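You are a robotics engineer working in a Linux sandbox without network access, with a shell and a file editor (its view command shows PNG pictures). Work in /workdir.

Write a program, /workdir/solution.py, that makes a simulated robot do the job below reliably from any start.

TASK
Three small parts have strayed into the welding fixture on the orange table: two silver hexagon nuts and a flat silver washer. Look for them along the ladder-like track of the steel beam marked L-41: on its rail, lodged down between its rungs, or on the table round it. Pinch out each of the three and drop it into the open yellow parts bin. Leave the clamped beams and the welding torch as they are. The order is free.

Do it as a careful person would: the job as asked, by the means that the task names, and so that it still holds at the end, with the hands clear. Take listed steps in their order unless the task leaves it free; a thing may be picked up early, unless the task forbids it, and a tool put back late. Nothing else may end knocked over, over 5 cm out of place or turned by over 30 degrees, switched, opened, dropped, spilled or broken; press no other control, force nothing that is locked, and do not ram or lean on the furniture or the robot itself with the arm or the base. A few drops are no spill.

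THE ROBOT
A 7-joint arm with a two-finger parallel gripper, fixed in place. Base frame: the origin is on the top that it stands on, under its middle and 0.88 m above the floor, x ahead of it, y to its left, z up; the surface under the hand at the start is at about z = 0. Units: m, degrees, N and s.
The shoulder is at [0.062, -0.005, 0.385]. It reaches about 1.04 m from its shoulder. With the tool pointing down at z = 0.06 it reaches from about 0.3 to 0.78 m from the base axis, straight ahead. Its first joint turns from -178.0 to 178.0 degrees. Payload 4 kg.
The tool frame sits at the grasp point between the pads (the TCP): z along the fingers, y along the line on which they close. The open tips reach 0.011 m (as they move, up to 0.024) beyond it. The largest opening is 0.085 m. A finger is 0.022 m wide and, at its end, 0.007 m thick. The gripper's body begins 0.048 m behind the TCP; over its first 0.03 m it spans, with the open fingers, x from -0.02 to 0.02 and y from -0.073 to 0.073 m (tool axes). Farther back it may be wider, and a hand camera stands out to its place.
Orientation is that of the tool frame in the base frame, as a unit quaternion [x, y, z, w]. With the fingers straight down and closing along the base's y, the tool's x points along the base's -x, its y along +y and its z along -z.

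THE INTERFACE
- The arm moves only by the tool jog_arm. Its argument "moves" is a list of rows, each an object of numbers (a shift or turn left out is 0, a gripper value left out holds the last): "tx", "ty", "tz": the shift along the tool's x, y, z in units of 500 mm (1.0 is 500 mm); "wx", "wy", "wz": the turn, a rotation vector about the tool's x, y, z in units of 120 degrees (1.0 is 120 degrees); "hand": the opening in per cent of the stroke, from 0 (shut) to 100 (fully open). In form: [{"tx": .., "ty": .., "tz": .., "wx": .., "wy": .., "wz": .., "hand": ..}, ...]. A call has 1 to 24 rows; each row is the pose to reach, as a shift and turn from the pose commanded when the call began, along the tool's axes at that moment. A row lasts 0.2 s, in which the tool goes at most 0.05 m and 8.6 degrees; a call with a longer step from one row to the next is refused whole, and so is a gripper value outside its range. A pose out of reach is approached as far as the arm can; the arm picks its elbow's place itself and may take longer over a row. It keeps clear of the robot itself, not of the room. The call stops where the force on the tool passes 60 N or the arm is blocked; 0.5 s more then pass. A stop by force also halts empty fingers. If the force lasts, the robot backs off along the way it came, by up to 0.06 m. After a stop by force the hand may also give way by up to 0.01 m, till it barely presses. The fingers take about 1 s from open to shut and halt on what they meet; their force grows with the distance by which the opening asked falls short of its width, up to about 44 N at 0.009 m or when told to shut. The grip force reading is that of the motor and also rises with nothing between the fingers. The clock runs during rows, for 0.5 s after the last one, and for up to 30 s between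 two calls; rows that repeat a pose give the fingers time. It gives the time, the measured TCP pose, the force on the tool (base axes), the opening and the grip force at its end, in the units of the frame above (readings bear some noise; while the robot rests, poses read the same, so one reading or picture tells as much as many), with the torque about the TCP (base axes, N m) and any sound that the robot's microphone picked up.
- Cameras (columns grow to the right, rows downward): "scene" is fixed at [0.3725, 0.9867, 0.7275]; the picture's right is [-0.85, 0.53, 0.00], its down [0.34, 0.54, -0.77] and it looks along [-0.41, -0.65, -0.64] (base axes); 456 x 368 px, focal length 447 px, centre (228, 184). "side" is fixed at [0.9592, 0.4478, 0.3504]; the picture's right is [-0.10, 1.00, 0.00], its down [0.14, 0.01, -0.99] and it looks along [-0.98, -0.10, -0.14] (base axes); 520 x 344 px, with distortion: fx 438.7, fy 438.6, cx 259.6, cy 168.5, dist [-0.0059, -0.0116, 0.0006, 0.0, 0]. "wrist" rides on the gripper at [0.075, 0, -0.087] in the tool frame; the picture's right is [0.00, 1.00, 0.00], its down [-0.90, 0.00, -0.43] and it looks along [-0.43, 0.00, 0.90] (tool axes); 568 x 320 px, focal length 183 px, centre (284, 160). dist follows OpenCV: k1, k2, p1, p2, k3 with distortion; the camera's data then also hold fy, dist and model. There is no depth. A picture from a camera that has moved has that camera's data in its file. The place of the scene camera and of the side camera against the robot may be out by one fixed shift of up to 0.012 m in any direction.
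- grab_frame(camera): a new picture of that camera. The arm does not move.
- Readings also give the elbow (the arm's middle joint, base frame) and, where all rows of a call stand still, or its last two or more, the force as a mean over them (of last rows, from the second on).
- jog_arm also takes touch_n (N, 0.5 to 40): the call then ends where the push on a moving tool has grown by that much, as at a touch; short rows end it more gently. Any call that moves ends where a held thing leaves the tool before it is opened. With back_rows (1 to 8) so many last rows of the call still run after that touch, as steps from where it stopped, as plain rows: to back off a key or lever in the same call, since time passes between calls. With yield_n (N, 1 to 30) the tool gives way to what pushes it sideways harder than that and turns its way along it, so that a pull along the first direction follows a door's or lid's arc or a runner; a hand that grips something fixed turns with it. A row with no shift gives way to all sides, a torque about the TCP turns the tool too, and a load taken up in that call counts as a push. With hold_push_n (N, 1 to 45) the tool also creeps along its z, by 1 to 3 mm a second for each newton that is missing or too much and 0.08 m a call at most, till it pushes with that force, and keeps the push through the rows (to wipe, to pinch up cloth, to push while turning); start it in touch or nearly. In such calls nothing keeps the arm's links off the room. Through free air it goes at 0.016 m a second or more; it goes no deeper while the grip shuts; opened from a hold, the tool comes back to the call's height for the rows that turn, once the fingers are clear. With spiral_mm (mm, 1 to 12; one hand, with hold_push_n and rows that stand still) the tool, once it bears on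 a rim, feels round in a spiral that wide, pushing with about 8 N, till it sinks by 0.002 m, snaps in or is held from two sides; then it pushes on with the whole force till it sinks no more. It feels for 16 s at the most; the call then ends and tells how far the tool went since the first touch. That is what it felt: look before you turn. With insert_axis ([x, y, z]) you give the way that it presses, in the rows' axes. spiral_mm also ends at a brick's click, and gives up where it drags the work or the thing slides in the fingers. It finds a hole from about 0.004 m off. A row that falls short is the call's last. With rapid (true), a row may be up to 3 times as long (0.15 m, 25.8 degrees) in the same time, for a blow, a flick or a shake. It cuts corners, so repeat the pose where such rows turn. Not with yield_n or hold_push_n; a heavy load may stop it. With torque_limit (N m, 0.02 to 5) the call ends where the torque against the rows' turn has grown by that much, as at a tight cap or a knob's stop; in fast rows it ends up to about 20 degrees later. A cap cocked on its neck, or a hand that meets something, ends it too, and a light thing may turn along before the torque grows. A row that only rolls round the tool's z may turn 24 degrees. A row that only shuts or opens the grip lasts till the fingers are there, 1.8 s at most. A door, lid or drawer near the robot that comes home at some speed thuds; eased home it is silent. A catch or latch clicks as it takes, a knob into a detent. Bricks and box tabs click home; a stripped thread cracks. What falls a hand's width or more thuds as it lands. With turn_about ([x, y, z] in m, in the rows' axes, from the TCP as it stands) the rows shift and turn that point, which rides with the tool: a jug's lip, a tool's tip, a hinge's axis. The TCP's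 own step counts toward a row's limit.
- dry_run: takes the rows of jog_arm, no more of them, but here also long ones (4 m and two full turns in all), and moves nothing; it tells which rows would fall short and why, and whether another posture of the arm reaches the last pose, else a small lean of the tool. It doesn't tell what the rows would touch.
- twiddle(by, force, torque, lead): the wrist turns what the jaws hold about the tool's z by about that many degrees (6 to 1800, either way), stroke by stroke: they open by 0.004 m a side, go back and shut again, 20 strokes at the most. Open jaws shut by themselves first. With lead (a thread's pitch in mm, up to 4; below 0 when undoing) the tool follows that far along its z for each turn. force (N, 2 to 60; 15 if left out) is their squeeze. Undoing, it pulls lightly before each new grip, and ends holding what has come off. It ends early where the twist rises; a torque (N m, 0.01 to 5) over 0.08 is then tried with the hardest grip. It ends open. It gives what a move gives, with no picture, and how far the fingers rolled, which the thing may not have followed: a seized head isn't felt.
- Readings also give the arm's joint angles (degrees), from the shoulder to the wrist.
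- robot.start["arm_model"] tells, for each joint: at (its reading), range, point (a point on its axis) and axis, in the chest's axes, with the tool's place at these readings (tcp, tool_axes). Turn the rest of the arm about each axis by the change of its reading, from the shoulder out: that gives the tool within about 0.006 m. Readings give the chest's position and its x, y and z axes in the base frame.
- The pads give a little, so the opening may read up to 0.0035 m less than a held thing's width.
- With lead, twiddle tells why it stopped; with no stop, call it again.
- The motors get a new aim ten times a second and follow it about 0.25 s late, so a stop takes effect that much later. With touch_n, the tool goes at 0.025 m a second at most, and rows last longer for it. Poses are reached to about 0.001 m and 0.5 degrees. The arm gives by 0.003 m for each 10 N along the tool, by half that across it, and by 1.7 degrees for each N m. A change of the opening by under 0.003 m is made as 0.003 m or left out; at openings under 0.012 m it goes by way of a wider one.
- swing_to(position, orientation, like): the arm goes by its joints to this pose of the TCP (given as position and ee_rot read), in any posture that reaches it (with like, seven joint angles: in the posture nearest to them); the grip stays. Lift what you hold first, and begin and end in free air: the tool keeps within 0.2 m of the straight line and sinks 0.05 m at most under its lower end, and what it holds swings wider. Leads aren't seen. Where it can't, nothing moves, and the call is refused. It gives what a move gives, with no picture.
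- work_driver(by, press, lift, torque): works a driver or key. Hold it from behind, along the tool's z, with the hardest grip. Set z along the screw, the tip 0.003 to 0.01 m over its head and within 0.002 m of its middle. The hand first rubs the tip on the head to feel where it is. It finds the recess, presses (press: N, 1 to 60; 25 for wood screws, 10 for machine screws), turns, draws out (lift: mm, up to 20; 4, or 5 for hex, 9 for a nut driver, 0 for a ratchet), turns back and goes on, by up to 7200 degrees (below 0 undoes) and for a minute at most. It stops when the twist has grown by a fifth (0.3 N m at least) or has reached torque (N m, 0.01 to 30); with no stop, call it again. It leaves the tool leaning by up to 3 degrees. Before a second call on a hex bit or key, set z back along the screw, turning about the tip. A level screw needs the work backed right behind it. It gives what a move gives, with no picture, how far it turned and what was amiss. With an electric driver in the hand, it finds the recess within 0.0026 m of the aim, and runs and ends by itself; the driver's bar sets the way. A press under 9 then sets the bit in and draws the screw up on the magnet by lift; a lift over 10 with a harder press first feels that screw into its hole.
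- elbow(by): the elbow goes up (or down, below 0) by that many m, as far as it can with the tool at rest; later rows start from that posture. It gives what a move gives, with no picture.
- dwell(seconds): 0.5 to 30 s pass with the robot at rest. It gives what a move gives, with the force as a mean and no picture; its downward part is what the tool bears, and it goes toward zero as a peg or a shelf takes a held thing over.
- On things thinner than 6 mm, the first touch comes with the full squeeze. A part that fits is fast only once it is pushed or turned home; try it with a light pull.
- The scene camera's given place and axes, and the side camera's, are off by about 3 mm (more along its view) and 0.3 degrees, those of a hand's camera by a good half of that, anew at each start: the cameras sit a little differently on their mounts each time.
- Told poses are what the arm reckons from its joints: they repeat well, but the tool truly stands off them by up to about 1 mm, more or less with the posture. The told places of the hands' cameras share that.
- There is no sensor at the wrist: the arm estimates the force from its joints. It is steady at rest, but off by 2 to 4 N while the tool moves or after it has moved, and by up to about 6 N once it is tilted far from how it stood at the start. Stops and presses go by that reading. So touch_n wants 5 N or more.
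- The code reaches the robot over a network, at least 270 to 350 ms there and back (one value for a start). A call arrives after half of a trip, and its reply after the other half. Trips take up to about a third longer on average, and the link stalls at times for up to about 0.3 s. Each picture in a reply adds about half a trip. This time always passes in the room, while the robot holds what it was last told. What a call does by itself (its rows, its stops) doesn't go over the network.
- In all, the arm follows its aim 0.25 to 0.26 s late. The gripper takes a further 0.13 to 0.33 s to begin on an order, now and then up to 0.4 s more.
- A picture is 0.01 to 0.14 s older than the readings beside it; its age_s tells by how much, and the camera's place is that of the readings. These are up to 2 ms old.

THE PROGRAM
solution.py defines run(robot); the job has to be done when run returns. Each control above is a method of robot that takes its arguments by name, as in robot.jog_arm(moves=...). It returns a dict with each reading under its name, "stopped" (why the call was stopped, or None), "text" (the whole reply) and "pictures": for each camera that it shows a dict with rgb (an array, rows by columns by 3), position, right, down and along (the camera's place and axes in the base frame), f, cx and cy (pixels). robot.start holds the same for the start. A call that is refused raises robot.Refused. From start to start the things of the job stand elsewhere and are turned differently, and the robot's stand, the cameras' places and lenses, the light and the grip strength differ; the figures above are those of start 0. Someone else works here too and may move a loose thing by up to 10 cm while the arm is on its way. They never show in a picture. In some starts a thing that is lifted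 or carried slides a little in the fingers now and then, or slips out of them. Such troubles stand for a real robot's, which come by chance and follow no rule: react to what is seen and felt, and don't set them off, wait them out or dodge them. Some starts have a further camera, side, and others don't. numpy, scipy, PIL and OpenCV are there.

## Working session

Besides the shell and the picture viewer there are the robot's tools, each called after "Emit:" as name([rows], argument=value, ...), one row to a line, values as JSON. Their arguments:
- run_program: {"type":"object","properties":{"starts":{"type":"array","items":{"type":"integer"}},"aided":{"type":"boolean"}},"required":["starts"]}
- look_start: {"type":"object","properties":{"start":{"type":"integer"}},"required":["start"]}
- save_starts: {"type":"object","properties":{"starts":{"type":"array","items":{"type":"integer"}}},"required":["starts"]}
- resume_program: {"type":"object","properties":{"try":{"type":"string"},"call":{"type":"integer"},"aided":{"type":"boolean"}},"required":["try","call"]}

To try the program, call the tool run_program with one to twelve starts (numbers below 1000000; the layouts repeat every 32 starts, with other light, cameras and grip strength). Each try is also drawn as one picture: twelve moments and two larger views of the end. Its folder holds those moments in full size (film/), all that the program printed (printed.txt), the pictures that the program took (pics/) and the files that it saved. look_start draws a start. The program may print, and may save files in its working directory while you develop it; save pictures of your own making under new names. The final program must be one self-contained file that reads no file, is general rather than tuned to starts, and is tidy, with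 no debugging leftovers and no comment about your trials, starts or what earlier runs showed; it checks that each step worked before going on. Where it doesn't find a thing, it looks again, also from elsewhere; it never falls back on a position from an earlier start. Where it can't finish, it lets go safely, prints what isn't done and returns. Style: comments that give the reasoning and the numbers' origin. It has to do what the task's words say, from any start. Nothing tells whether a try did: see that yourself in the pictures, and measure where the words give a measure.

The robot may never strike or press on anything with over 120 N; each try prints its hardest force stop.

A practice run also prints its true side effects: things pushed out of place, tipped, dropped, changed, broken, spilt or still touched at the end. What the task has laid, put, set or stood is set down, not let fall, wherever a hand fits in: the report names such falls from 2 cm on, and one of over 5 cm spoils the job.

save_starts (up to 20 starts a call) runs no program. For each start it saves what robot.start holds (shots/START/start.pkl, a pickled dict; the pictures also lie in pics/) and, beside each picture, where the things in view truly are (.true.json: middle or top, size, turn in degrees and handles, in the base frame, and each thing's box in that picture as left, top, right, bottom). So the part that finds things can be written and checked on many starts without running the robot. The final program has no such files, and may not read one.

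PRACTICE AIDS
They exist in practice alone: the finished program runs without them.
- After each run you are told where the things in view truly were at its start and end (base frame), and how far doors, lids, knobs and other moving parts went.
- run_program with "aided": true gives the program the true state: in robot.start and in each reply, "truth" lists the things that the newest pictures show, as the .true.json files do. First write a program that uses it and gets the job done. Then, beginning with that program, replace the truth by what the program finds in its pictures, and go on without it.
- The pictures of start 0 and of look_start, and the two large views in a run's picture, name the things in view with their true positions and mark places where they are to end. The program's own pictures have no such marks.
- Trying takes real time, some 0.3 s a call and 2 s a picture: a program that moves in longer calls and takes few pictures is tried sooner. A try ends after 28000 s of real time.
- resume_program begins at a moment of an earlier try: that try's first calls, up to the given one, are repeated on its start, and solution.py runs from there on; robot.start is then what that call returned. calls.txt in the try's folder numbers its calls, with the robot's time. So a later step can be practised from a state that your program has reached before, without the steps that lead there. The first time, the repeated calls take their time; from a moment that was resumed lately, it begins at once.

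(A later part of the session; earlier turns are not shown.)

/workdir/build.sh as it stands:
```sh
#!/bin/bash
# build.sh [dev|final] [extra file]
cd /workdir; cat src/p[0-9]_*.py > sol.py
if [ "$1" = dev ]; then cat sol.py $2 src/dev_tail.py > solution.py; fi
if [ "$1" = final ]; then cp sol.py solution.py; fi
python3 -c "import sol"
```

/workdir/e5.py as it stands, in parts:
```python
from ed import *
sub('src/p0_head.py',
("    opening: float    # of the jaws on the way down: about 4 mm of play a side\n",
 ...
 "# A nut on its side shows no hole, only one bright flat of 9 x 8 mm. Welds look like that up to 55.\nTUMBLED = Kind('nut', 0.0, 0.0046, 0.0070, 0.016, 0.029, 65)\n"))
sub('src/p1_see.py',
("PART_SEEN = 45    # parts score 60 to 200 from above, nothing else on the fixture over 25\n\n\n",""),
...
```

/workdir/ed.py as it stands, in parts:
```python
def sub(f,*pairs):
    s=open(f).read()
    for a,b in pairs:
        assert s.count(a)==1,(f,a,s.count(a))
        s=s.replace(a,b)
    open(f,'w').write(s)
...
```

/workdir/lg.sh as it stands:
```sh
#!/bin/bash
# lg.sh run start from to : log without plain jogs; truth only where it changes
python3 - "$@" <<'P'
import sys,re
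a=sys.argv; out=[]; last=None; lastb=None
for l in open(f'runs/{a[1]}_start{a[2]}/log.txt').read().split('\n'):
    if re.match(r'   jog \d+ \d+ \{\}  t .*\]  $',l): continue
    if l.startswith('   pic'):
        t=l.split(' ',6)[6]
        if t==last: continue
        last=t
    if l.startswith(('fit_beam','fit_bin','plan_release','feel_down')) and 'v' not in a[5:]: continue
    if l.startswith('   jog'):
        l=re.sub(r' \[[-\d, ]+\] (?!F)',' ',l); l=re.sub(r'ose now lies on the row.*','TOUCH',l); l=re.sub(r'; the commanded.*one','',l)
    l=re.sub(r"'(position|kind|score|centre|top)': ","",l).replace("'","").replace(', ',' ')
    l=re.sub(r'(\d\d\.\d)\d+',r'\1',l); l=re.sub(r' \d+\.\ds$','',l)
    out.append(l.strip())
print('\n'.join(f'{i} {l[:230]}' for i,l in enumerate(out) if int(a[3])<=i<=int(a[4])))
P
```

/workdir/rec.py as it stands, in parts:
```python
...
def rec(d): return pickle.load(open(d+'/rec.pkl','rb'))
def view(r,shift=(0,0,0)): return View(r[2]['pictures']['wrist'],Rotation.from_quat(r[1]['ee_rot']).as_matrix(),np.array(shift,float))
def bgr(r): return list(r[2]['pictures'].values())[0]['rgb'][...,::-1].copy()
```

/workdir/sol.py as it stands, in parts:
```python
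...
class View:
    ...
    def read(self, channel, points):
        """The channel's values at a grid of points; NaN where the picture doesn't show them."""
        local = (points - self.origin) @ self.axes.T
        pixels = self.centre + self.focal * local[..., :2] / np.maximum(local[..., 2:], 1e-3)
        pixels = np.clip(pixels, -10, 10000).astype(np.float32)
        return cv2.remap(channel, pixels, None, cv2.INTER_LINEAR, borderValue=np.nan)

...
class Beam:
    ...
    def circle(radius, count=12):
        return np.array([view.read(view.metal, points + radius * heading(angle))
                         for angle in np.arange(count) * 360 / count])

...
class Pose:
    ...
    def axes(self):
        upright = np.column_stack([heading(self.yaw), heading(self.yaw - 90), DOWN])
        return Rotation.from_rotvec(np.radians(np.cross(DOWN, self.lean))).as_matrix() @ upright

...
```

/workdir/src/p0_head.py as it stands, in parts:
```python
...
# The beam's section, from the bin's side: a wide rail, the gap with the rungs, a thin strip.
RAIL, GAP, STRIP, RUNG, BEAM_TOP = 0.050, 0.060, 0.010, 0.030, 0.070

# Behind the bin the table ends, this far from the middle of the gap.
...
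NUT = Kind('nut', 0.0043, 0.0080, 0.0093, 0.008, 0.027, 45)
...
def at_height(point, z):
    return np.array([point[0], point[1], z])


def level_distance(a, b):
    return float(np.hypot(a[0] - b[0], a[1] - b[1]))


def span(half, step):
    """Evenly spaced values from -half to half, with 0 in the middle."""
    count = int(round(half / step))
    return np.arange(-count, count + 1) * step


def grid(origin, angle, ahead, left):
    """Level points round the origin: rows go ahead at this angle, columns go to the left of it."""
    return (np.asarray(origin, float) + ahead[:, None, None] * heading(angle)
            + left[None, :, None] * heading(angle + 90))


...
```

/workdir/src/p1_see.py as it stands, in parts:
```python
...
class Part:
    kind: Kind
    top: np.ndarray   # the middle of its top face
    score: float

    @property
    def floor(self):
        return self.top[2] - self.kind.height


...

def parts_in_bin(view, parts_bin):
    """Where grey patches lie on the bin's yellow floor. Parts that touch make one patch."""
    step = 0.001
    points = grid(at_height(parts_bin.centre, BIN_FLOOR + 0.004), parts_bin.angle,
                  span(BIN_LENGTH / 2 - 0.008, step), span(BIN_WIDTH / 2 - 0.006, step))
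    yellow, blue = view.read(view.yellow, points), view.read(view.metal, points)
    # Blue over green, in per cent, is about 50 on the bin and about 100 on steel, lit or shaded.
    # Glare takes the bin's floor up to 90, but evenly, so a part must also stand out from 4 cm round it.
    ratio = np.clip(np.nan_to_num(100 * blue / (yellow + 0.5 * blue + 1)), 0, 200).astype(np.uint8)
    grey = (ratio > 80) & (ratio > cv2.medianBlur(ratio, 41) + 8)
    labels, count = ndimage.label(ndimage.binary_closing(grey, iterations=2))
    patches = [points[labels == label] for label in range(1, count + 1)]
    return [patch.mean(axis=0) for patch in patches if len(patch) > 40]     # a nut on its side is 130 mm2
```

```bash
cd /workdir; ./lg.sh 026 68 58 110 | cut -c1-190 | grep -v "touch_n: 8}  t.*0\.[0-9]$"; sed -n '/jog 70 /,/jog 76 /p' runs/026_start68/log.txt | cut -c1-200; for f in runs/*/carry.txt runs/*/hold.txt; do echo "== $f"; cut -c1-100 $f; done
```

```text
58 jog 89 1 {} 27.0 t 151.8 [0.1585 0.4452 0.183] F [0.0 -0.1 1.0] 0.0269 0.1  [heard: thud]
61 jog 94 12 {touch_n: 5}  t 164.6 [0.2345 0.3984 0.0253] F [0.4 1.4 0.7] 0.0269 0.1 TOUCH
62 jog 95 1 {} 0.0 t 166.2 [0.2346 0.3983 0.0254] F [0.9 1.8 0.1] 0.0187 31.2
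63 pick True
64 jog 99 2 {touch_n: 6}  t 175.6 [0.053 0.6413 0.1354] F [0.7 0.3 0.0] 0.0187 30.9
65 jog 101 2 {touch_n: 6}  t 180.1 [0.0519 0.6414 0.0635] F [0.9 -0.7 0.4] 0.0187 30.7
66 jog 102 1 {} 27.0 t 181.5 [0.0519 0.6415 0.0639] F [0.9 -0.6 0.7] 0.0277 0.1
67 deliver True
68 parts_in_bin [[0.0572 0.6608 0.008]]
69 sightings [{washer [0.1286 0.4531 0.0025] 140.6} {nut [0.2018 0.5659 0.078] 122.7}]
70 measure [{nut [0.201 0.566 0.0774] 121.8} [0.0 -0.0] [. . .]]
71 plan_grasp {[0.201 0.566 0.0939] yaw: 0.0 lean: [0.0 0.0 0.0]}
72 jog 114 1 {} 27.0 t 202.6 [0.1275 0.6109 0.1832] F [0.7 0.0 0.6] 0.0277 0.0
75 jog 119 11 {touch_n: 5}  t 212.3 [0.2015 0.5661 0.0938] F [0.8 1.3 1.5] 0.0281 0.4 TOUCH
76 jog 120 1 {} 0.0 t 214.7 [0.2013 0.5665 0.0943] F [1.1 -0.4 2.7] 0.0187 30.5
77 pick True
78 jog 124 2 {touch_n: 6}  t 222.8 [0.0627 0.6994 0.1349] F [0.2 0.8 0.5] 0.0187 30.8
79 jog 126 2 {touch_n: 6}  t 227.1 [0.0626 0.6983 0.0653] F [0.0 -0.2 -1.3] 0.0187 30.7
80 jog 127 1 {} 27.0 t 228.5 [0.0628 0.6987 0.0663] F [0.3 0.0 -1.1] 0.0277 0.0
81 deliver True
82 parts_in_bin [[0.0633 0.7013 0.008] [0.0574 0.6609 0.008]]
83 sightings []
84 sightings [{washer [0.1283 0.4524 0.0025] 163.2}]
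85 measure [{washer [0.1286 0.4525 0.0019] 169.3} [0.0 0.0] [. . .]]
86 plan_grasp {[0.1286 0.4525 0.0235] yaw: 0.0 lean: [0.0 0.0 0.0]}
87 jog 141 1 {} 32.0 t 253.7 [0.0539 0.497 0.1824] F [1.2 0.1 -0.5] 0.0316 0.0
90 jog 146 11 {touch_n: 5}  t 267.0 [0.1291 0.4524 0.0234] F [0.5 0.5 0.8] 0.0316 0.0 TOUCH
91 jog 147 1 {} 23.3 t 268.4 [0.1291 0.4529 0.0239] F [0.9 1.2 1.9] 0.0238 0.1
92 dwell 148 0.0238 0.1
93 dwell 149 0.0238 0.3
94 jog 150 1 {} 28.0 t 272.7 [0.1289 0.452 0.0237] F [2.2 1.4 2.3] 0.0277 0.1
95 jog 151 1 {} 23.1 t 274.2 [0.1287 0.4515 0.0239] F [1.0 -1.5 3.7] 0.0238 2.3
96 dwell 152 0.0238 2.0
97 dwell 153 0.0238 2.7
98 pick True
99 jog 157 2 {touch_n: 6}  t 285.0 [0.0354 0.6444 0.1338] F [1.0 0.5 1.4] 0.0238 2.4
100 jog 159 2 {touch_n: 6}  t 289.3 [0.0342 0.6444 0.0645] F [0.9 0.5 1.4] 0.0238 2.0
101 jog 160 1 {} 32.0 t 290.8 [0.0343 0.6443 0.0645] F [0.8 0.3 1.3] 0.0324 0.1
102 deliver True
103 parts_in_bin [[0.0632 0.7012 0.008] [0.0573 0.6607 0.008] [0.0353 0.6443 0.008]]
104 
   jog 70 1 {} 28.0 t 119.9 [0.1828, 0.2121, 0.0937] F [2.0, 1.0, 0.1] 0.0281 0.1 [59, 38, -1, 145, -14, -2, -45]  
   jog 71 1 {} 23.1 t 122.3 [0.1829, 0.2121, 0.0932] F [0.7, 1.4, 1.7] 0.0331 0.1 [59, 38, -1, 145, -14, -3, -45]  
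   dwell 72 0.0242 3.4
   dwell 73 0.0242 2.7
pick True 22.8s
plan_release {'position': [0.0523, 0.6416, 0.0635], 'yaw': 350.0, 'lean': [-0.0, 0.0, 0.0]} 0.0s
   jog 74 17 {}  t 125.9 [0.1832, 0.212, 0.1] F [0.0, 1.2, 0.3] 0.0242 2.2 [59, 36, 0, 145, -15, -1, -45] ng left the tool; the commanded pose is now the measured one 
   jog 75 23 {}  t 131.3 [0.1173, 0.6132, 0.2783] F [1.3, 0.2, -0.1] 0.0242 2.1 [72, 51, -30, 56, 24, 78, 65]  
   jog 76 1 {}  t 132.4 [0.1072, 0.6316, 0.2825] F [2.0, 0.2, -0.1] 0.0242 2.8 [75, 54, -31, 50, 25, 82, 72]  
== runs/021_start1/carry.txt
flat 0.0161 22.7 ok 14.4 0.039 [0.0161, 0.0161, 0.0161] [-0.9, -0.6, -20.2]
corner 0.0189 23.0 ok 14.3 0.043 [0.0189, 0.0179, 0.0179] [-1.2, -0.6, -19.6]
== runs/021_start18/carry.txt
flat 0.016 36.0 ok 14.1 0.042 [0.016, 0.016, 0.016] [-0.1, 0.2, -20.4]
flat 0.016 35.8 LOST 5.7 0.175 [0.016] None
nut off [0.317, 0.275, 0.004] 0
== runs/021_start2/carry.txt
flat 0.0161 24.5 ok 14.4 0.038 [0.0161, 0.0161, 0.0161] [-0.5, -0.3, -18.5]
flat 0.0161 24.9 ok 14.6 0.042 [0.0163, 0.0163, 0.0161] [-0.5, 0.3, -21.5]
== runs/021_start53/carry.txt
corner 0.0189 28.8 ok 13.9 0.042 [0.0189, 0.0189, 0.0165] [-0.3, -0.2, -19.8]
== runs/021_start54/carry.txt
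flat 0.0161 43.9 ok 14.2 0.042 [0.0161, 0.0161, 0.0161] [-2.6, 0.3, -17.1]
corner 0.0189 43.8 ok 14.5 0.042 [0.0189, 0.0189, 0.0189] [-0.3, -0.1, -20.1]
flat 0.0161 44.3 LOST 7.6 0.175 [0.0161, 0.0161] None
nut off [0.486, 0.432, 0.004] 0
== runs/021_start55/carry.txt
flat 0.0159 25.5 ok 14.4 0.042 [0.0159, 0.0159, 0.0159] [-0.9, 0.2, -20.0]
corner 0.0189 25.5 ok 14.4 0.042 [0.0183, 0.0183, 0.0183] [0.2, 0.1, -19.5]
side 0.0183 25.5 ok 15.3 0.042 [0.018, 0.018, 0.018] [-0.8, -0.1, -15.0]
side 0.0081 25.6 ok 14.7 0.038 [0.0081, 0.0081, 0.0081] [-2.6, 0.0, -22.6]
== runs/021_start6/carry.txt
corner 0.0188 38.4 ok 13.9 0.042 [0.0188, 0.0188, 0.0188] [-0.4, 0.2, -19.8]
flat 0.016 37.7 ok 14.7 0.042 [0.016, 0.016, 0.016] [-1.4, 0.0, -18.7]
corner 0.0188 37.7 ok 14.9 0.042 [0.0188, 0.0188, 0.0188] [0.5, 0.4, -19.6]
corner 0.0188 37.8 ok 14.5 0.042 [0.0188, 0.0188, 0.0188] [0.5, 0.1, -19.6]
== runs/021_start9/carry.txt
flat 0.0159 30.5 ok 14.2 0.042 [0.0159, 0.0159, 0.0159] [-0.4, 0.5, -19.5]
corner 0.0189 30.7 ok 14.7 0.042 [0.0189, 0.0189, 0.0189] [0.2, 0.4, -19.3]
corner 0.0189 30.4 ok 14.5 0.042 [0.0189, 0.0189, 0.0189] [-3.8, 1.4, -21.0]
corner 0.0189 30.5 ok 14.6 0.042 [0.0165, 0.0165, 0.0165] [0.7, 0.9, -19.9]
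flat 0.0159 31.0 ok 14.7 0.042 [0.0159, 0.0159, 0.0159] [-0.5, 0.5, -18.4]
gone
== runs/013_start1/hold.txt
flat light 0.0161 17.6 LOST 2.6 0.0076 0.0 None
flat hard 0.0161 22.9 ok 21.7 0.0161 22.6 ([0.5, -1.1, -16.9], 0)
corner light 0.0189 17.2 ok 21.7 0.0184 16.8 ([0.3, -0.6, -21.2], 1)
corner hard 0.0189 22.7 ok 23.4 0.0163 22.5 ([-1.5, -0.5, -20.5], 1)
corner hard 0.0189 22.9 ok 22.2 0.0163 22.7 ([-1.3, -0.6, -21.1], 0)
flat light 0.0161 17.6 ok 21.6 0.0161 17.8 ([-0.3, -1.1, -17.7], 0)
corner light 0.0189 17.3 LOST 16.4 0.0168 0.0 None
flat hard 0.0161 22.8 ok 22.3 0.0161 23.1 ([0.8, -1.4, -16.2], 0)
== runs/013_start14/hold.txt
flat light 0.0161 20.4 ok 23.2 0.0161 20.6 ([0.3, 0.7, -20.0], 0)
flat hard 0.0161 34.6 ok 22.5 0.0161 35.0 ([-1.3, 0.2, -20.2], 0)
corner hard 0.0187 34.7 ok 22.2 0.0187 35.0 ([0.4, 0.8, -19.7], 0)
corner light 0.0187 20.4 ok 22.5 0.0187 20.3 ([-0.2, 0.6, -19.8], 0)
flat hard 0.0161 34.5 ok 22.4 0.0161 34.5 ([0.3, 0.3, -20.0], 1)
corner light 0.0187 20.3 ok 23.1 0.0187 20.0 ([0.4, 0.4, -19.2], 0)
flat light 0.0161 20.6 ok 22.3 0.0161 20.2 ([0.4, 0.8, -19.7], 0)
corner hard 0.0187 35.2 ok 22.1 0.0187 34.6 ([0.8, 0.3, -20.0], 0)
== runs/013_start18/hold.txt
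flat hard 0.016 36.0 ok 23.8 0.016 35.7 ([-0.8, 0.2, -15.2], 0)
flat light 0.016 16.8 ok 22.7 0.016 19.9 ([-2.5, -0.1, -16.8], 0)
corner light 0.0189 16.6 LOST 12.2 0.0168 0.1 None
corner hard 0.0189 36.0 ok 21.6 0.016 35.3 ([-0.2, 0.6, -17.5], 0)
corner hard 0.0189 36.3 ok 23.0 0.0163 35.9 ([-0.3, 0.4, -20.6], 0)
flat hard 0.016 36.1 ok 23.4 0.016 35.7 ([-1.2, 0.1, -11.1], 1)
flat light 0.016 16.6 ok 22.7 0.016 16.8 ([0.7, -0.9, -20.3], 0)
corner light 0.0189 20.9 ok 21.6 0.0189 20.9 ([0.2, -0.1, -20.8], 0)
== runs/013_start2/hold.txt
flat hard 0.0161 24.1 ok 23.6 0.0161 24.8 ([-1.7, 0.1, -15.1], 1)
corner hard 0.0187 23.8 ok 21.8 0.0161 25.0 ([-0.4, -0.8, -16.2], 0)
flat light 0.0161 19.4 ok 21.9 0.0161 18.9 ([-1.6, -0.4, -16.5], 1)
corner light 0.0187 18.4 LOST 9.7 0.0168 0.0 None
corner light 0.0187 18.5 LOST 16.3 0.0173 0.0 None
flat light 0.0161 18.7 ok 21.9 0.0161 18.5 ([0.3, -0.1, -16.0], 0)
flat hard 0.0161 24.7 ok 21.9 0.0161 24.8 ([0.3, 0.8, -10.9], 0)
corner hard 0.0187 25.4 ok 22.2 0.0163 24.8 ([0.3, -0.3, -19.3], 0)
== runs/013_start6/hold.txt
corner hard 0.0188 38.4 ok 22.1 0.0164 37.4 ([-0.2, 0.1, -19.4], 1)
flat light 0.016 18.1 LOST 3.0 0.0128 0.0 None
flat hard 0.016 37.5 ok 22.1 0.016 37.3 ([-0.3, 0.3, -17.7], 0)
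corner light 0.0188 16.8 ok 22.0 0.0188 17.1 ([1.1, -0.7, -21.0], 0)
flat hard 0.016 37.3 ok 22.6 0.016 37.7 ([-1.1, 0.0, -21.0], 0)
flat light 0.016 18.1 LOST 1.4 0.0128 0.1 None
corner light 0.0188 17.1 LOST 21.9 0.0236 0.7 None
corner hard 0.0188 37.4 ok 22.0 0.016 37.6 ([-0.9, -0.1, -18.7], 0)
== runs/013_start9/hold.txt
flat light 0.0159 17.7 ok 22.6 0.0159 16.5 ([-1.6, -0.8, -14.7], 0)
corner hard 0.0189 31.4 ok 21.7 0.0165 31.3 ([0.2, 1.1, -19.8], 0)
flat hard 0.0159 31.2 ok 22.1 0.0159 30.7 ([-0.7, 0.5, -11.8], 1)
corner light 0.0189 16.6 LOST 5.4 0.0192 1.1 None
flat hard 0.0159 30.8 ok 23.0 0.0159 31.1 ([-0.7, -0.3, -19.0], 1)
flat light 0.0159 17.3 ok 22.1 0.0159 17.9 ([-0.4, -0.4, -18.9], 1)
corner light 0.0189 16.9 LOST 15.2 0.0165 0.0 None
corner hard 0.0189 30.8 ok 23.0 0.0159 30.9 ([-0.1, 0.8, -15.3], 0)
```

```bash
cd /workdir; cat rec.py; grep -n "pic \|sightings" runs/026_start75/log.txt | sed -n '36,75p' | cut -c1-150; sed -n '74,78p' runs/026_start75/calls.txt; for r in 019_start54 025_start10 025_start28; do grep -n "left the tool" runs/$r/log.txt | cut -c1-60; done
```

```text
import pickle, glob, numpy as np
from sol import *
def rec(d): return pickle.load(open(d+'/rec.pkl','rb'))
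def view(r,shift=(0,0,0)): return View(r[2]['pictures']['wrist'],Rotation.from_quat(r[1]['ee_rot']).as_matrix(),np.array(shift,float))
def bgr(r): return list(r[2]['pictures'].values())[0]['rgb'][...,::-1].copy()
124:   pic 81 #27 []
128:   pic 83 #28 []
130:   pic 85 #29 []
132:   pic 87 #30 []
134:   pic 89 #31 []
135:sightings [] 0.6s
136:sightings [] 0.6s
137:sightings [{'kind': 'nut', 'top': [0.2476, 0.4387, 0.086], 'score': 109.8156}] 0.7s
138:sightings [{'kind': 'nut', 'top': [0.2469, 0.4131, 0.078], 'score': 94.1968}] 0.7s
140:   pic 91 #32 []
141:sightings [] 0.4s
143:   pic 93 #33 []
144:sightings [] 0.4s
146:   pic 95 #34 []
150:   pic 97 #35 []
152:   pic 99 #36 []
154:   pic 101 #37 []
156:   pic 103 #38 []
157:sightings [] 0.7s
158:sightings [] 0.7s
159:sightings [{'kind': 'nut', 'top': [0.2462, 0.4395, 0.086], 'score': 100.5965}] 0.7s
160:sightings [{'kind': 'nut', 'top': [0.2456, 0.4132, 0.078], 'score': 88.2314}] 0.8s
162:   pic 105 #39 []
163:sightings [{'kind': 'nut', 'top': [0.2495, 0.4566, 0.016], 'score': 65.012}] 0.4s
165:   pic 107 #40 []
166:sightings [] 0.4s
168:   pic 109 #41 []
170:   pic 111 #42 []
173:   pic 113 #43 []
174:sightings [] 0.4s
176:   pic 115 #44 []
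180:   pic 117 #45 []
182:   pic 119 #46 []
184:   pic 121 #47 []
186:   pic 123 #48 []
187:sightings [] 1.0s
188:sightings [] 0.8s
189:sightings [{'kind': 'nut', 'top': [0.2478, 0.4591, 0.016], 'score': 70.2827}] 0.7s
190:sightings [{'kind': 'nut', 'top': [0.2461, 0.4133, 0.078], 'score': 96.8521}] 0.6s
192:   pic 125 #49 []
74 134.6 s jog_arm
75 136.6 s jog_arm
76 139.4 s jog_arm
77 139.8 s grab_frame
78 143.5 s jog_arm
94:   jog 61 20 {}  t 120.1 [0.2344, 0.4481, 0.1644] F [0.1,
142:   jog 97 2 {'touch_n': 6}  t 166.5 [0.5683, 0.032, 0.06
168:   jog 113 15 {}  t 194.9 [0.3572, -0.2288, 0.1752] F [-
220:   jog 145 16 {}  t 256.8 [0.3261, -0.2426, 0.1738] F [-
194:   jog 137 2 {'touch_n': 6}  t 264.5 [0.0232, 0.7884, 0.
```

```bash
cd /workdir; python3 - <<'P'
from rec import *
R=rec('runs/026_start75')
ims=[]
for i in (27,29,30,31,32,33):
    v=view(R[i]); p=np.array([0.249,0.467,0.008]); l=(p-v.origin)@v.axes.T; px=v.centre+v.focal*l[:2]/l[2]
    im=bgr(R[i]); c=cv2.getRectSubPix(im,(80,64),(float(px[0]),float(px[1])))
    c=cv2.resize(c,None,fx=5,fy=5,interpolation=cv2.INTER_CUBIC)
    cv2.putText(c,f'{i} {np.round(v.origin,2)}',(5,20),0,0.6,(0,255,0),2); cv2.circle(c,(200,160),2,(0,0,255),-1)
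    ims.append(c)
cv2.imwrite('my/u75.png',np.vstack([np.hstack(ims[:3]),np.hstack(ims[3:])]))
P
```

```text
(no output)
```

View /workdir/my/u75.png

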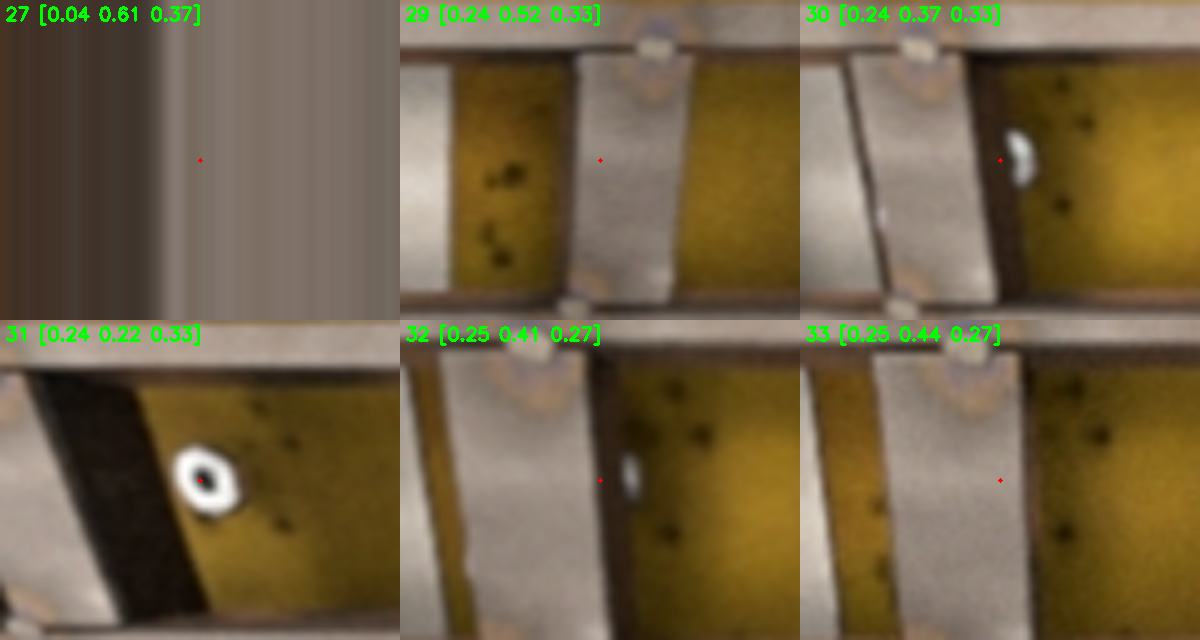

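```bash
cd /workdir; python3 - <<'P'
from rec import *
R=rec('runs/026_start75')
# profile down the rung's near face (y=0.456), and rail's/strip's faces
for i in (30,31,32):
    v=view(R[i]); z=np.arange(0.09,-0.001,-0.003)
    pts=np.array([[[x,0.455,zz] for x in (0.222,0.228,0.234)] for zz in z])
    print(i,np.round(v.origin,3)); print(' '.join(f'{zz*1000:.0f}:{g:.0f}' for zz,g in zip(z,np.nanmean(v.read(v.yellow+0.5*v.metal,pts),axis=1))))
print([ (i,np.round(view(r).origin,2).tolist()) for i,r in enumerate(R)])
P
python3 - <<'P'
import json,glob
d=json.load(open(glob.glob('/workdir/shots/*/pics/*side.true.json')[0])); 
for t in (d if isinstance(d,list) else d.get('things',d)): print(t)
P
```

```text
30 [0.24  0.371 0.331]
90:149 87:151 84:153 81:155 78:157 75:154 72:137 69:101 66:63 63:39 60:32 57:32 54:34 51:34 48:34 45:33 42:34 39:38 36:44 33:50 30:53 27:55 24:57 21:57 18:58 15:59 12:59 9:60 6:61 3:61 -0:61
31 [0.24  0.22  0.331]
90:151 87:151 84:153 81:157 78:162 75:164 72:168 69:108 66:38 63:18 60:16 57:18 54:18 51:16 48:17 45:17 42:17 39:20 36:73 33:107 30:104 27:99 24:97 21:98 18:99 15:99 12:97 9:97 6:97 3:94 -0:89
32 [0.246 0.412 0.27 ]
90:146 87:148 84:149 81:150 78:147 75:132 72:106 69:76 66:52 63:37 60:31 57:28 54:28 51:30 48:30 45:30 42:32 39:35 36:40 33:45 30:47 27:48 24:49 21:49 18:49 15:49 12:50 9:50 6:49 3:49 -0:49
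[(0, [0.09, 0.58, 0.5]), (1, [0.31, 0.55, 0.5]), (2, [0.04, 0.61, 0.37]), (3, [0.24, 0.67, 0.33]), (4, [0.24, 0.52, 0.33]), (5, [0.24, 0.37, 0.33]), (6, [0.24, 0.22, 0.33]), (7, [0.19, 0.26, 0.27]), (8, [0.19, 0.22, 0.27]), (9, [0.19, 0.31, 0.27]), (10, [0.19, 0.26, 0.27]), (11, [0.27, 0.26, 0.25]), (12, [0.09, 0.62, 0.26]), (13, [0.1, 0.62, 0.22]), (14, [0.04, 0.61, 0.37]), (15, [0.2, 0.56, 0.27]), (16, [0.2, 0.52, 0.27]), (17, [0.2, 0.61, 0.27]), (18, [0.28, 0.57, 0.26]), (19, [0.1, 0.59, 0.26]), (20, [0.04, 0.61, 0.37]), (21, [0.23, 0.4, 0.27]), (22, [0.23, 0.36, 0.27]), (23, [0.24, 0.44, 0.27]), (24, [0.31, 0.39, 0.21]), (25, [0.04, 0.61, 0.37]), (26, [0.22, 0.42, 0.27]), (27, [0.04, 0.61, 0.37]), (28, [0.24, 0.67, 0.33]), (29, [0.24, 0.52, 0.33]), (30, [0.24, 0.37, 0.33]), (31, [0.24, 0.22, 0.33]), (32, [0.25, 0.41, 0.27]), (33, [0.25, 0.44, 0.27]), (34, [0.04, 0.61, 0.37]), (35, [0.24, 0.67, 0.33]), (36, [0.24, 0.52, 0.33]), (37, [0.24, 0.37, 0.33]), (38, [0.24, 0.22, 0.33]), (39, [0.24, 0.41, 0.27]), (40, [0.25, 0.46, 0.27]), (41, [0.25, 0.41, 0.27]), (42, [0.25, 0.5, 0.27]), (43, [0.25, 0.44, 0.27]), (44, [0.04, 0.61, 0.37]), (45, [0.24, 0.67, 0.33]), (46, [0.24, 0.52, 0.33]), (47, [0.24, 0.37, 0.33]), (48, [0.24, 0.22, 0.33]), (49, [0.25, 0.41, 0.27]), (50, [0.25, 0.46, 0.27]), (51, [0.25, 0.41, 0.27]), (52, [0.25, 0.5, 0.27]), (53, [0.25, 0.46, 0.27])]
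{'name': 'nut', 'centre': [0.235, 0.45, 0.004], 'size': [0.019, 0.016, 0.008], 'yaw': -90.0, 'tilt': 0, 'foot_top_z': [0.0, 0.008], 'box': [287, 270, 295, 275]}
{'name': 'parts bin', 'centre': [0.001, 0.578, 0.063], 'size': [0.15, 0.235, 0.125], 'yaw': -66.0, 'tilt': 0, 'foot_top_z': [0.0, 0.125], 'handles': [[-0.103, 0.531, 0.065]], 'box': [298, 178, 390, 235]}
{'name': 'nut', 'centre': [0.202, 0.615, 0.074], 'size': [0.019, 0.016, 0.008], 'yaw': -90.0, 'tilt': 0, 'foot_top_z': [0.07, 0.078], 'box': [360, 236, 369, 242]}
{'name': 'washer', 'centre': [0.192, 0.315, 0.071], 'size': [0.024, 0.024, 0.003], 'yaw': -90.0, 'tilt': 0, 'foot_top_z': [0.07, 0.073], 'box': [228, 232, 239, 237]}
```

```bash
cd /workdir; cp -r src src_v26; cat ed.py; python3 - <<'P'
from rec import *
R=rec('runs/026_start75')
ims=[bgr(R[i]) for i in (3,4,5,6)]
cv2.imwrite('my/s75.png',np.vstack([np.hstack(ims[:2]),np.hstack(ims[2:])]))
P
```

```text
def sub(f,*pairs):
    s=open(f).read()
    for a,b in pairs:
        assert s.count(a)==1,(f,a,s.count(a))
        s=s.replace(a,b)
    open(f,'w').write(s)
def between(f,a,b,new):
    s=open(f).read(); i=s.index(a); j=s.index(b,i) if b else len(s)
    open(f,'w').write(s[:i]+new+s[j:])
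```

View /workdir/my/s75.png

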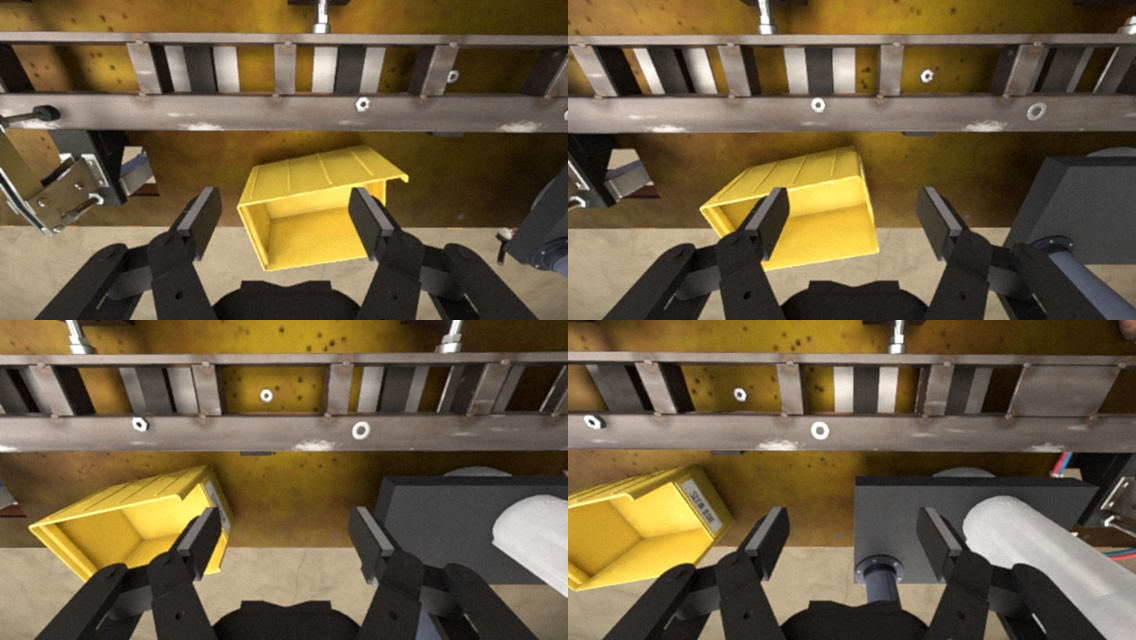

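```bash
cd /workdir; python3 - <<'P'
from ed import *
sub('src/p0_head.py',
("""RAIL, GAP, STRIP, RUNG, BEAM_TOP = 0.050, 0.060, 0.010, 0.030, 0.070
""","""# The rungs are square, so there are 40 mm of room under them; rail and strip leave 20 mm.
RAIL, GAP, STRIP, RUNG, BEAM_TOP = 0.050, 0.060, 0.010, 0.030, 0.070
"""))
sub('src/p1_see.py',
("""    top: np.ndarray   # the middle of its top face
    score: float
""","""    top: np.ndarray   # the middle of its top face
    score: float
    seen_from: float = None     # if it lies under the beam: the way to the side from which it shows
"""),
("""def parts_in_bin(view, parts_bin):""","""def patches_of(mask, points):
    \"\"\"The grid's points in each connected piece of a mask.\"\"\"
    labels, count = ndimage.label(mask)
    return [points[labels == label] for label in range(1, count + 1)]


def spot_aslant(view, near, within):
    \"\"\"The tops of nuts on the table, from a slanting view in which the beam may hide half of each.

    Steel has over 100 grey levels of blue, the table and the beam's sides have under 50. The beam's
    top and the plates are far larger than a nut, which covers up to 400 mm2 at a slant.
    \"\"\"
    offsets = span(within, 0.001)
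    points = grid(at_height(near, 0), 0, offsets, offsets)
    bright = ~(view.read(view.metal, points) < 75)      # what isn't seen joins what runs out of the picture
    tops = []
    for patch in patches_of(bright, points):
        middle = patch.mean(axis=0)
        if 40 < len(patch) < 500 and abs(patch - at_height(near, 0)).max() < within - 0.002:
            # The foot on the camera's side is never hidden, and the middle lies a radius behind it.
            away = at_height(middle - view.origin, 0) / level_distance(middle, view.origin)
            tops.append(at_height(middle + (((patch - middle) @ away).min() + NUT.outer) * away, NUT.height))
    return tops


def parts_in_bin(view, parts_bin):"""),
("""    labels, count = ndimage.label(ndimage.binary_closing(grey, iterations=2))
    patches = [points[labels == label] for label in range(1, count + 1)]
""","""    patches = patches_of(ndimage.binary_closing(grey, iterations=2), points)
"""))
P
./build.sh; python3 - <<'P'
from rec import *
import time
for d,t,ix in (('026_start75',(0.249,0.467),range(26,54)),('025_start10',(0.364,-0.273),range(45,90)),('025_start28',(0.165,0.685),range(38,80)),('019_start54',(0.24,0.51),range(20,60))):
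    R=rec('runs/'+d); print(d)
    for i in ix:
        if i>=len(R): break
        v=view(R[i]); s=spot_aslant(v,np.array([*t,0]),0.12)
        if s: print(' ',i,np.round(v.origin-[*t,0],2),[np.round((p[:2]-t)*1000).astype(int).tolist() for p in s])
P
grep "truly, at the end" -r runs/019_start54/*.txt | cut -c1-200
```

```text
026_start75
  30 [-0.01 -0.1   0.33] [[1, 1]]
  31 [-0.01 -0.25  0.33] [[0, 3]]
  35 [-0.01  0.2   0.33] [[32, -60]]
  37 [-0.01 -0.1   0.33] [[0, 0]]
  38 [-0.01 -0.25  0.33] [[0, 3]]
  39 [-0.   -0.05  0.27] [[2, 1]]
  41 [-0.   -0.06  0.27] [[0, 1]]
  47 [-0.01 -0.1   0.33] [[0, 2]]
  48 [-0.01 -0.25  0.33] [[-1, 3]]
  49 [-0.   -0.05  0.27] [[0, 0]]
  51 [-0.   -0.06  0.27] [[0, 0]]
025_start10
  46 [-0.04  0.03  0.27] [[0, -1]]
  47 [-0.01  0.01  0.27] [[0, 0]]
  50 [0.04 0.05 0.27] [[-4, -2]]
  51 [0.01 0.02 0.27] [[-4, -1]]
  52 [-0.03  0.02  0.27] [[0, 0]]
  53 [0.06 0.02 0.27] [[-5, 1]]
  55 [0.36 0.03 0.33] [[-41, -10]]
  57 [0.06 0.03 0.33] [[-5, 0]]
  62 [0.37 0.03 0.33] [[-94, 83], [-74, 85], [-44, 87], [-48, 54], [-43, -9]]
  64 [0.07 0.03 0.33] [[-4, 0]]
  65 [-0.08  0.03  0.33] [[-59, 58], [0, 0]]
  69 [0.37 0.03 0.33] [[-41, -10]]
  70 [0.22 0.03 0.33] [[23, 68]]
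025_start28
  38 [-0.16  0.11  0.37] [[-1, 66], [2, 81]]
  39 [ 0.06 -0.24  0.27] [[77, 10]]
  41 [ 0.08 -0.02  0.33] [[112, 51]]
  43 [ 0.08 -0.32  0.33] [[76, 11]]
  44 [ 0.08 -0.47  0.33] [[45, -14], [65, -80], [81, -55], [85, -104], [106, -64]]
  45 [-0.04 -0.02  0.33] [[1, 2]]
  46 [-0.04 -0.17  0.33] [[-2, 5]]
  47 [-0.04 -0.31  0.33] [[-2, 7]]
  48 [-0.04 -0.46  0.33] [[1, 10]]
  49 [-0.    0.    0.27] [[-11, -1]]
  51 [-0.    0.05  0.27] [[-5, -3]]
  55 [ 0.08 -0.32  0.33] [[78, 11]]
  57 [-0.04 -0.02  0.33] [[1, 2]]
  58 [-0.04 -0.16  0.33] [[-7, -40]]
  59 [-0.04 -0.31  0.33] [[-2, 7]]
  61 [-0.   -0.    0.27] [[-6, 2]]
  64 [-0.16  0.11  0.37] [[1, 63]]
  67 [ 0.08 -0.32  0.33] [[78, 11], [84, -108]]
  68 [ 0.08 -0.47  0.33] [[-21, -36]]
  69 [-0.04 -0.01  0.33] [[0, 2]]
  70 [-0.04 -0.17  0.33] [[-2, 4]]
  71 [-0.04 -0.31  0.33] [[-2, 7]]
  72 [-0.04 -0.47  0.33] [[2, 10]]
  74 [-0.   -0.05  0.27] [[-4, 3]]
  75 [-0.    0.04  0.27] [[-5, -2]]
019_start54
  20 [-0.23  0.25  0.37] [[20, -30], [94, -49]]
  23 [-0.04  0.1   0.27] [[12, 32]]
  25 [-0.04  0.15  0.27] [[11, 31]]
  26 [0.04 0.11 0.26] [[-106, -98], [9, 31]]
  29 [-0.23  0.25  0.37] [[20, -30], [94, -49]]
  30 [-0.04  0.11  0.27] [[12, 31]]
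  33 [0.01 0.08 0.27] [[11, 33]]
  34 [-0.23  0.25  0.37] [[19, -29], [93, -48]]
  35 [0.   0.16 0.33] [[10, 32]]
  38 [ 0.   -0.29  0.33] [[11, 41]]
  42 [-0.12 -0.29  0.33] [[10, 34]]
  52 [0.01 0.08 0.27] [[11, 33]]
  53 [-0.23  0.25  0.37] [[20, -28], [94, -48]]
  54 [-0.    0.16  0.33] [[10, 31]]
  57 [ 0.   -0.29  0.33] [[10, 41]]
```

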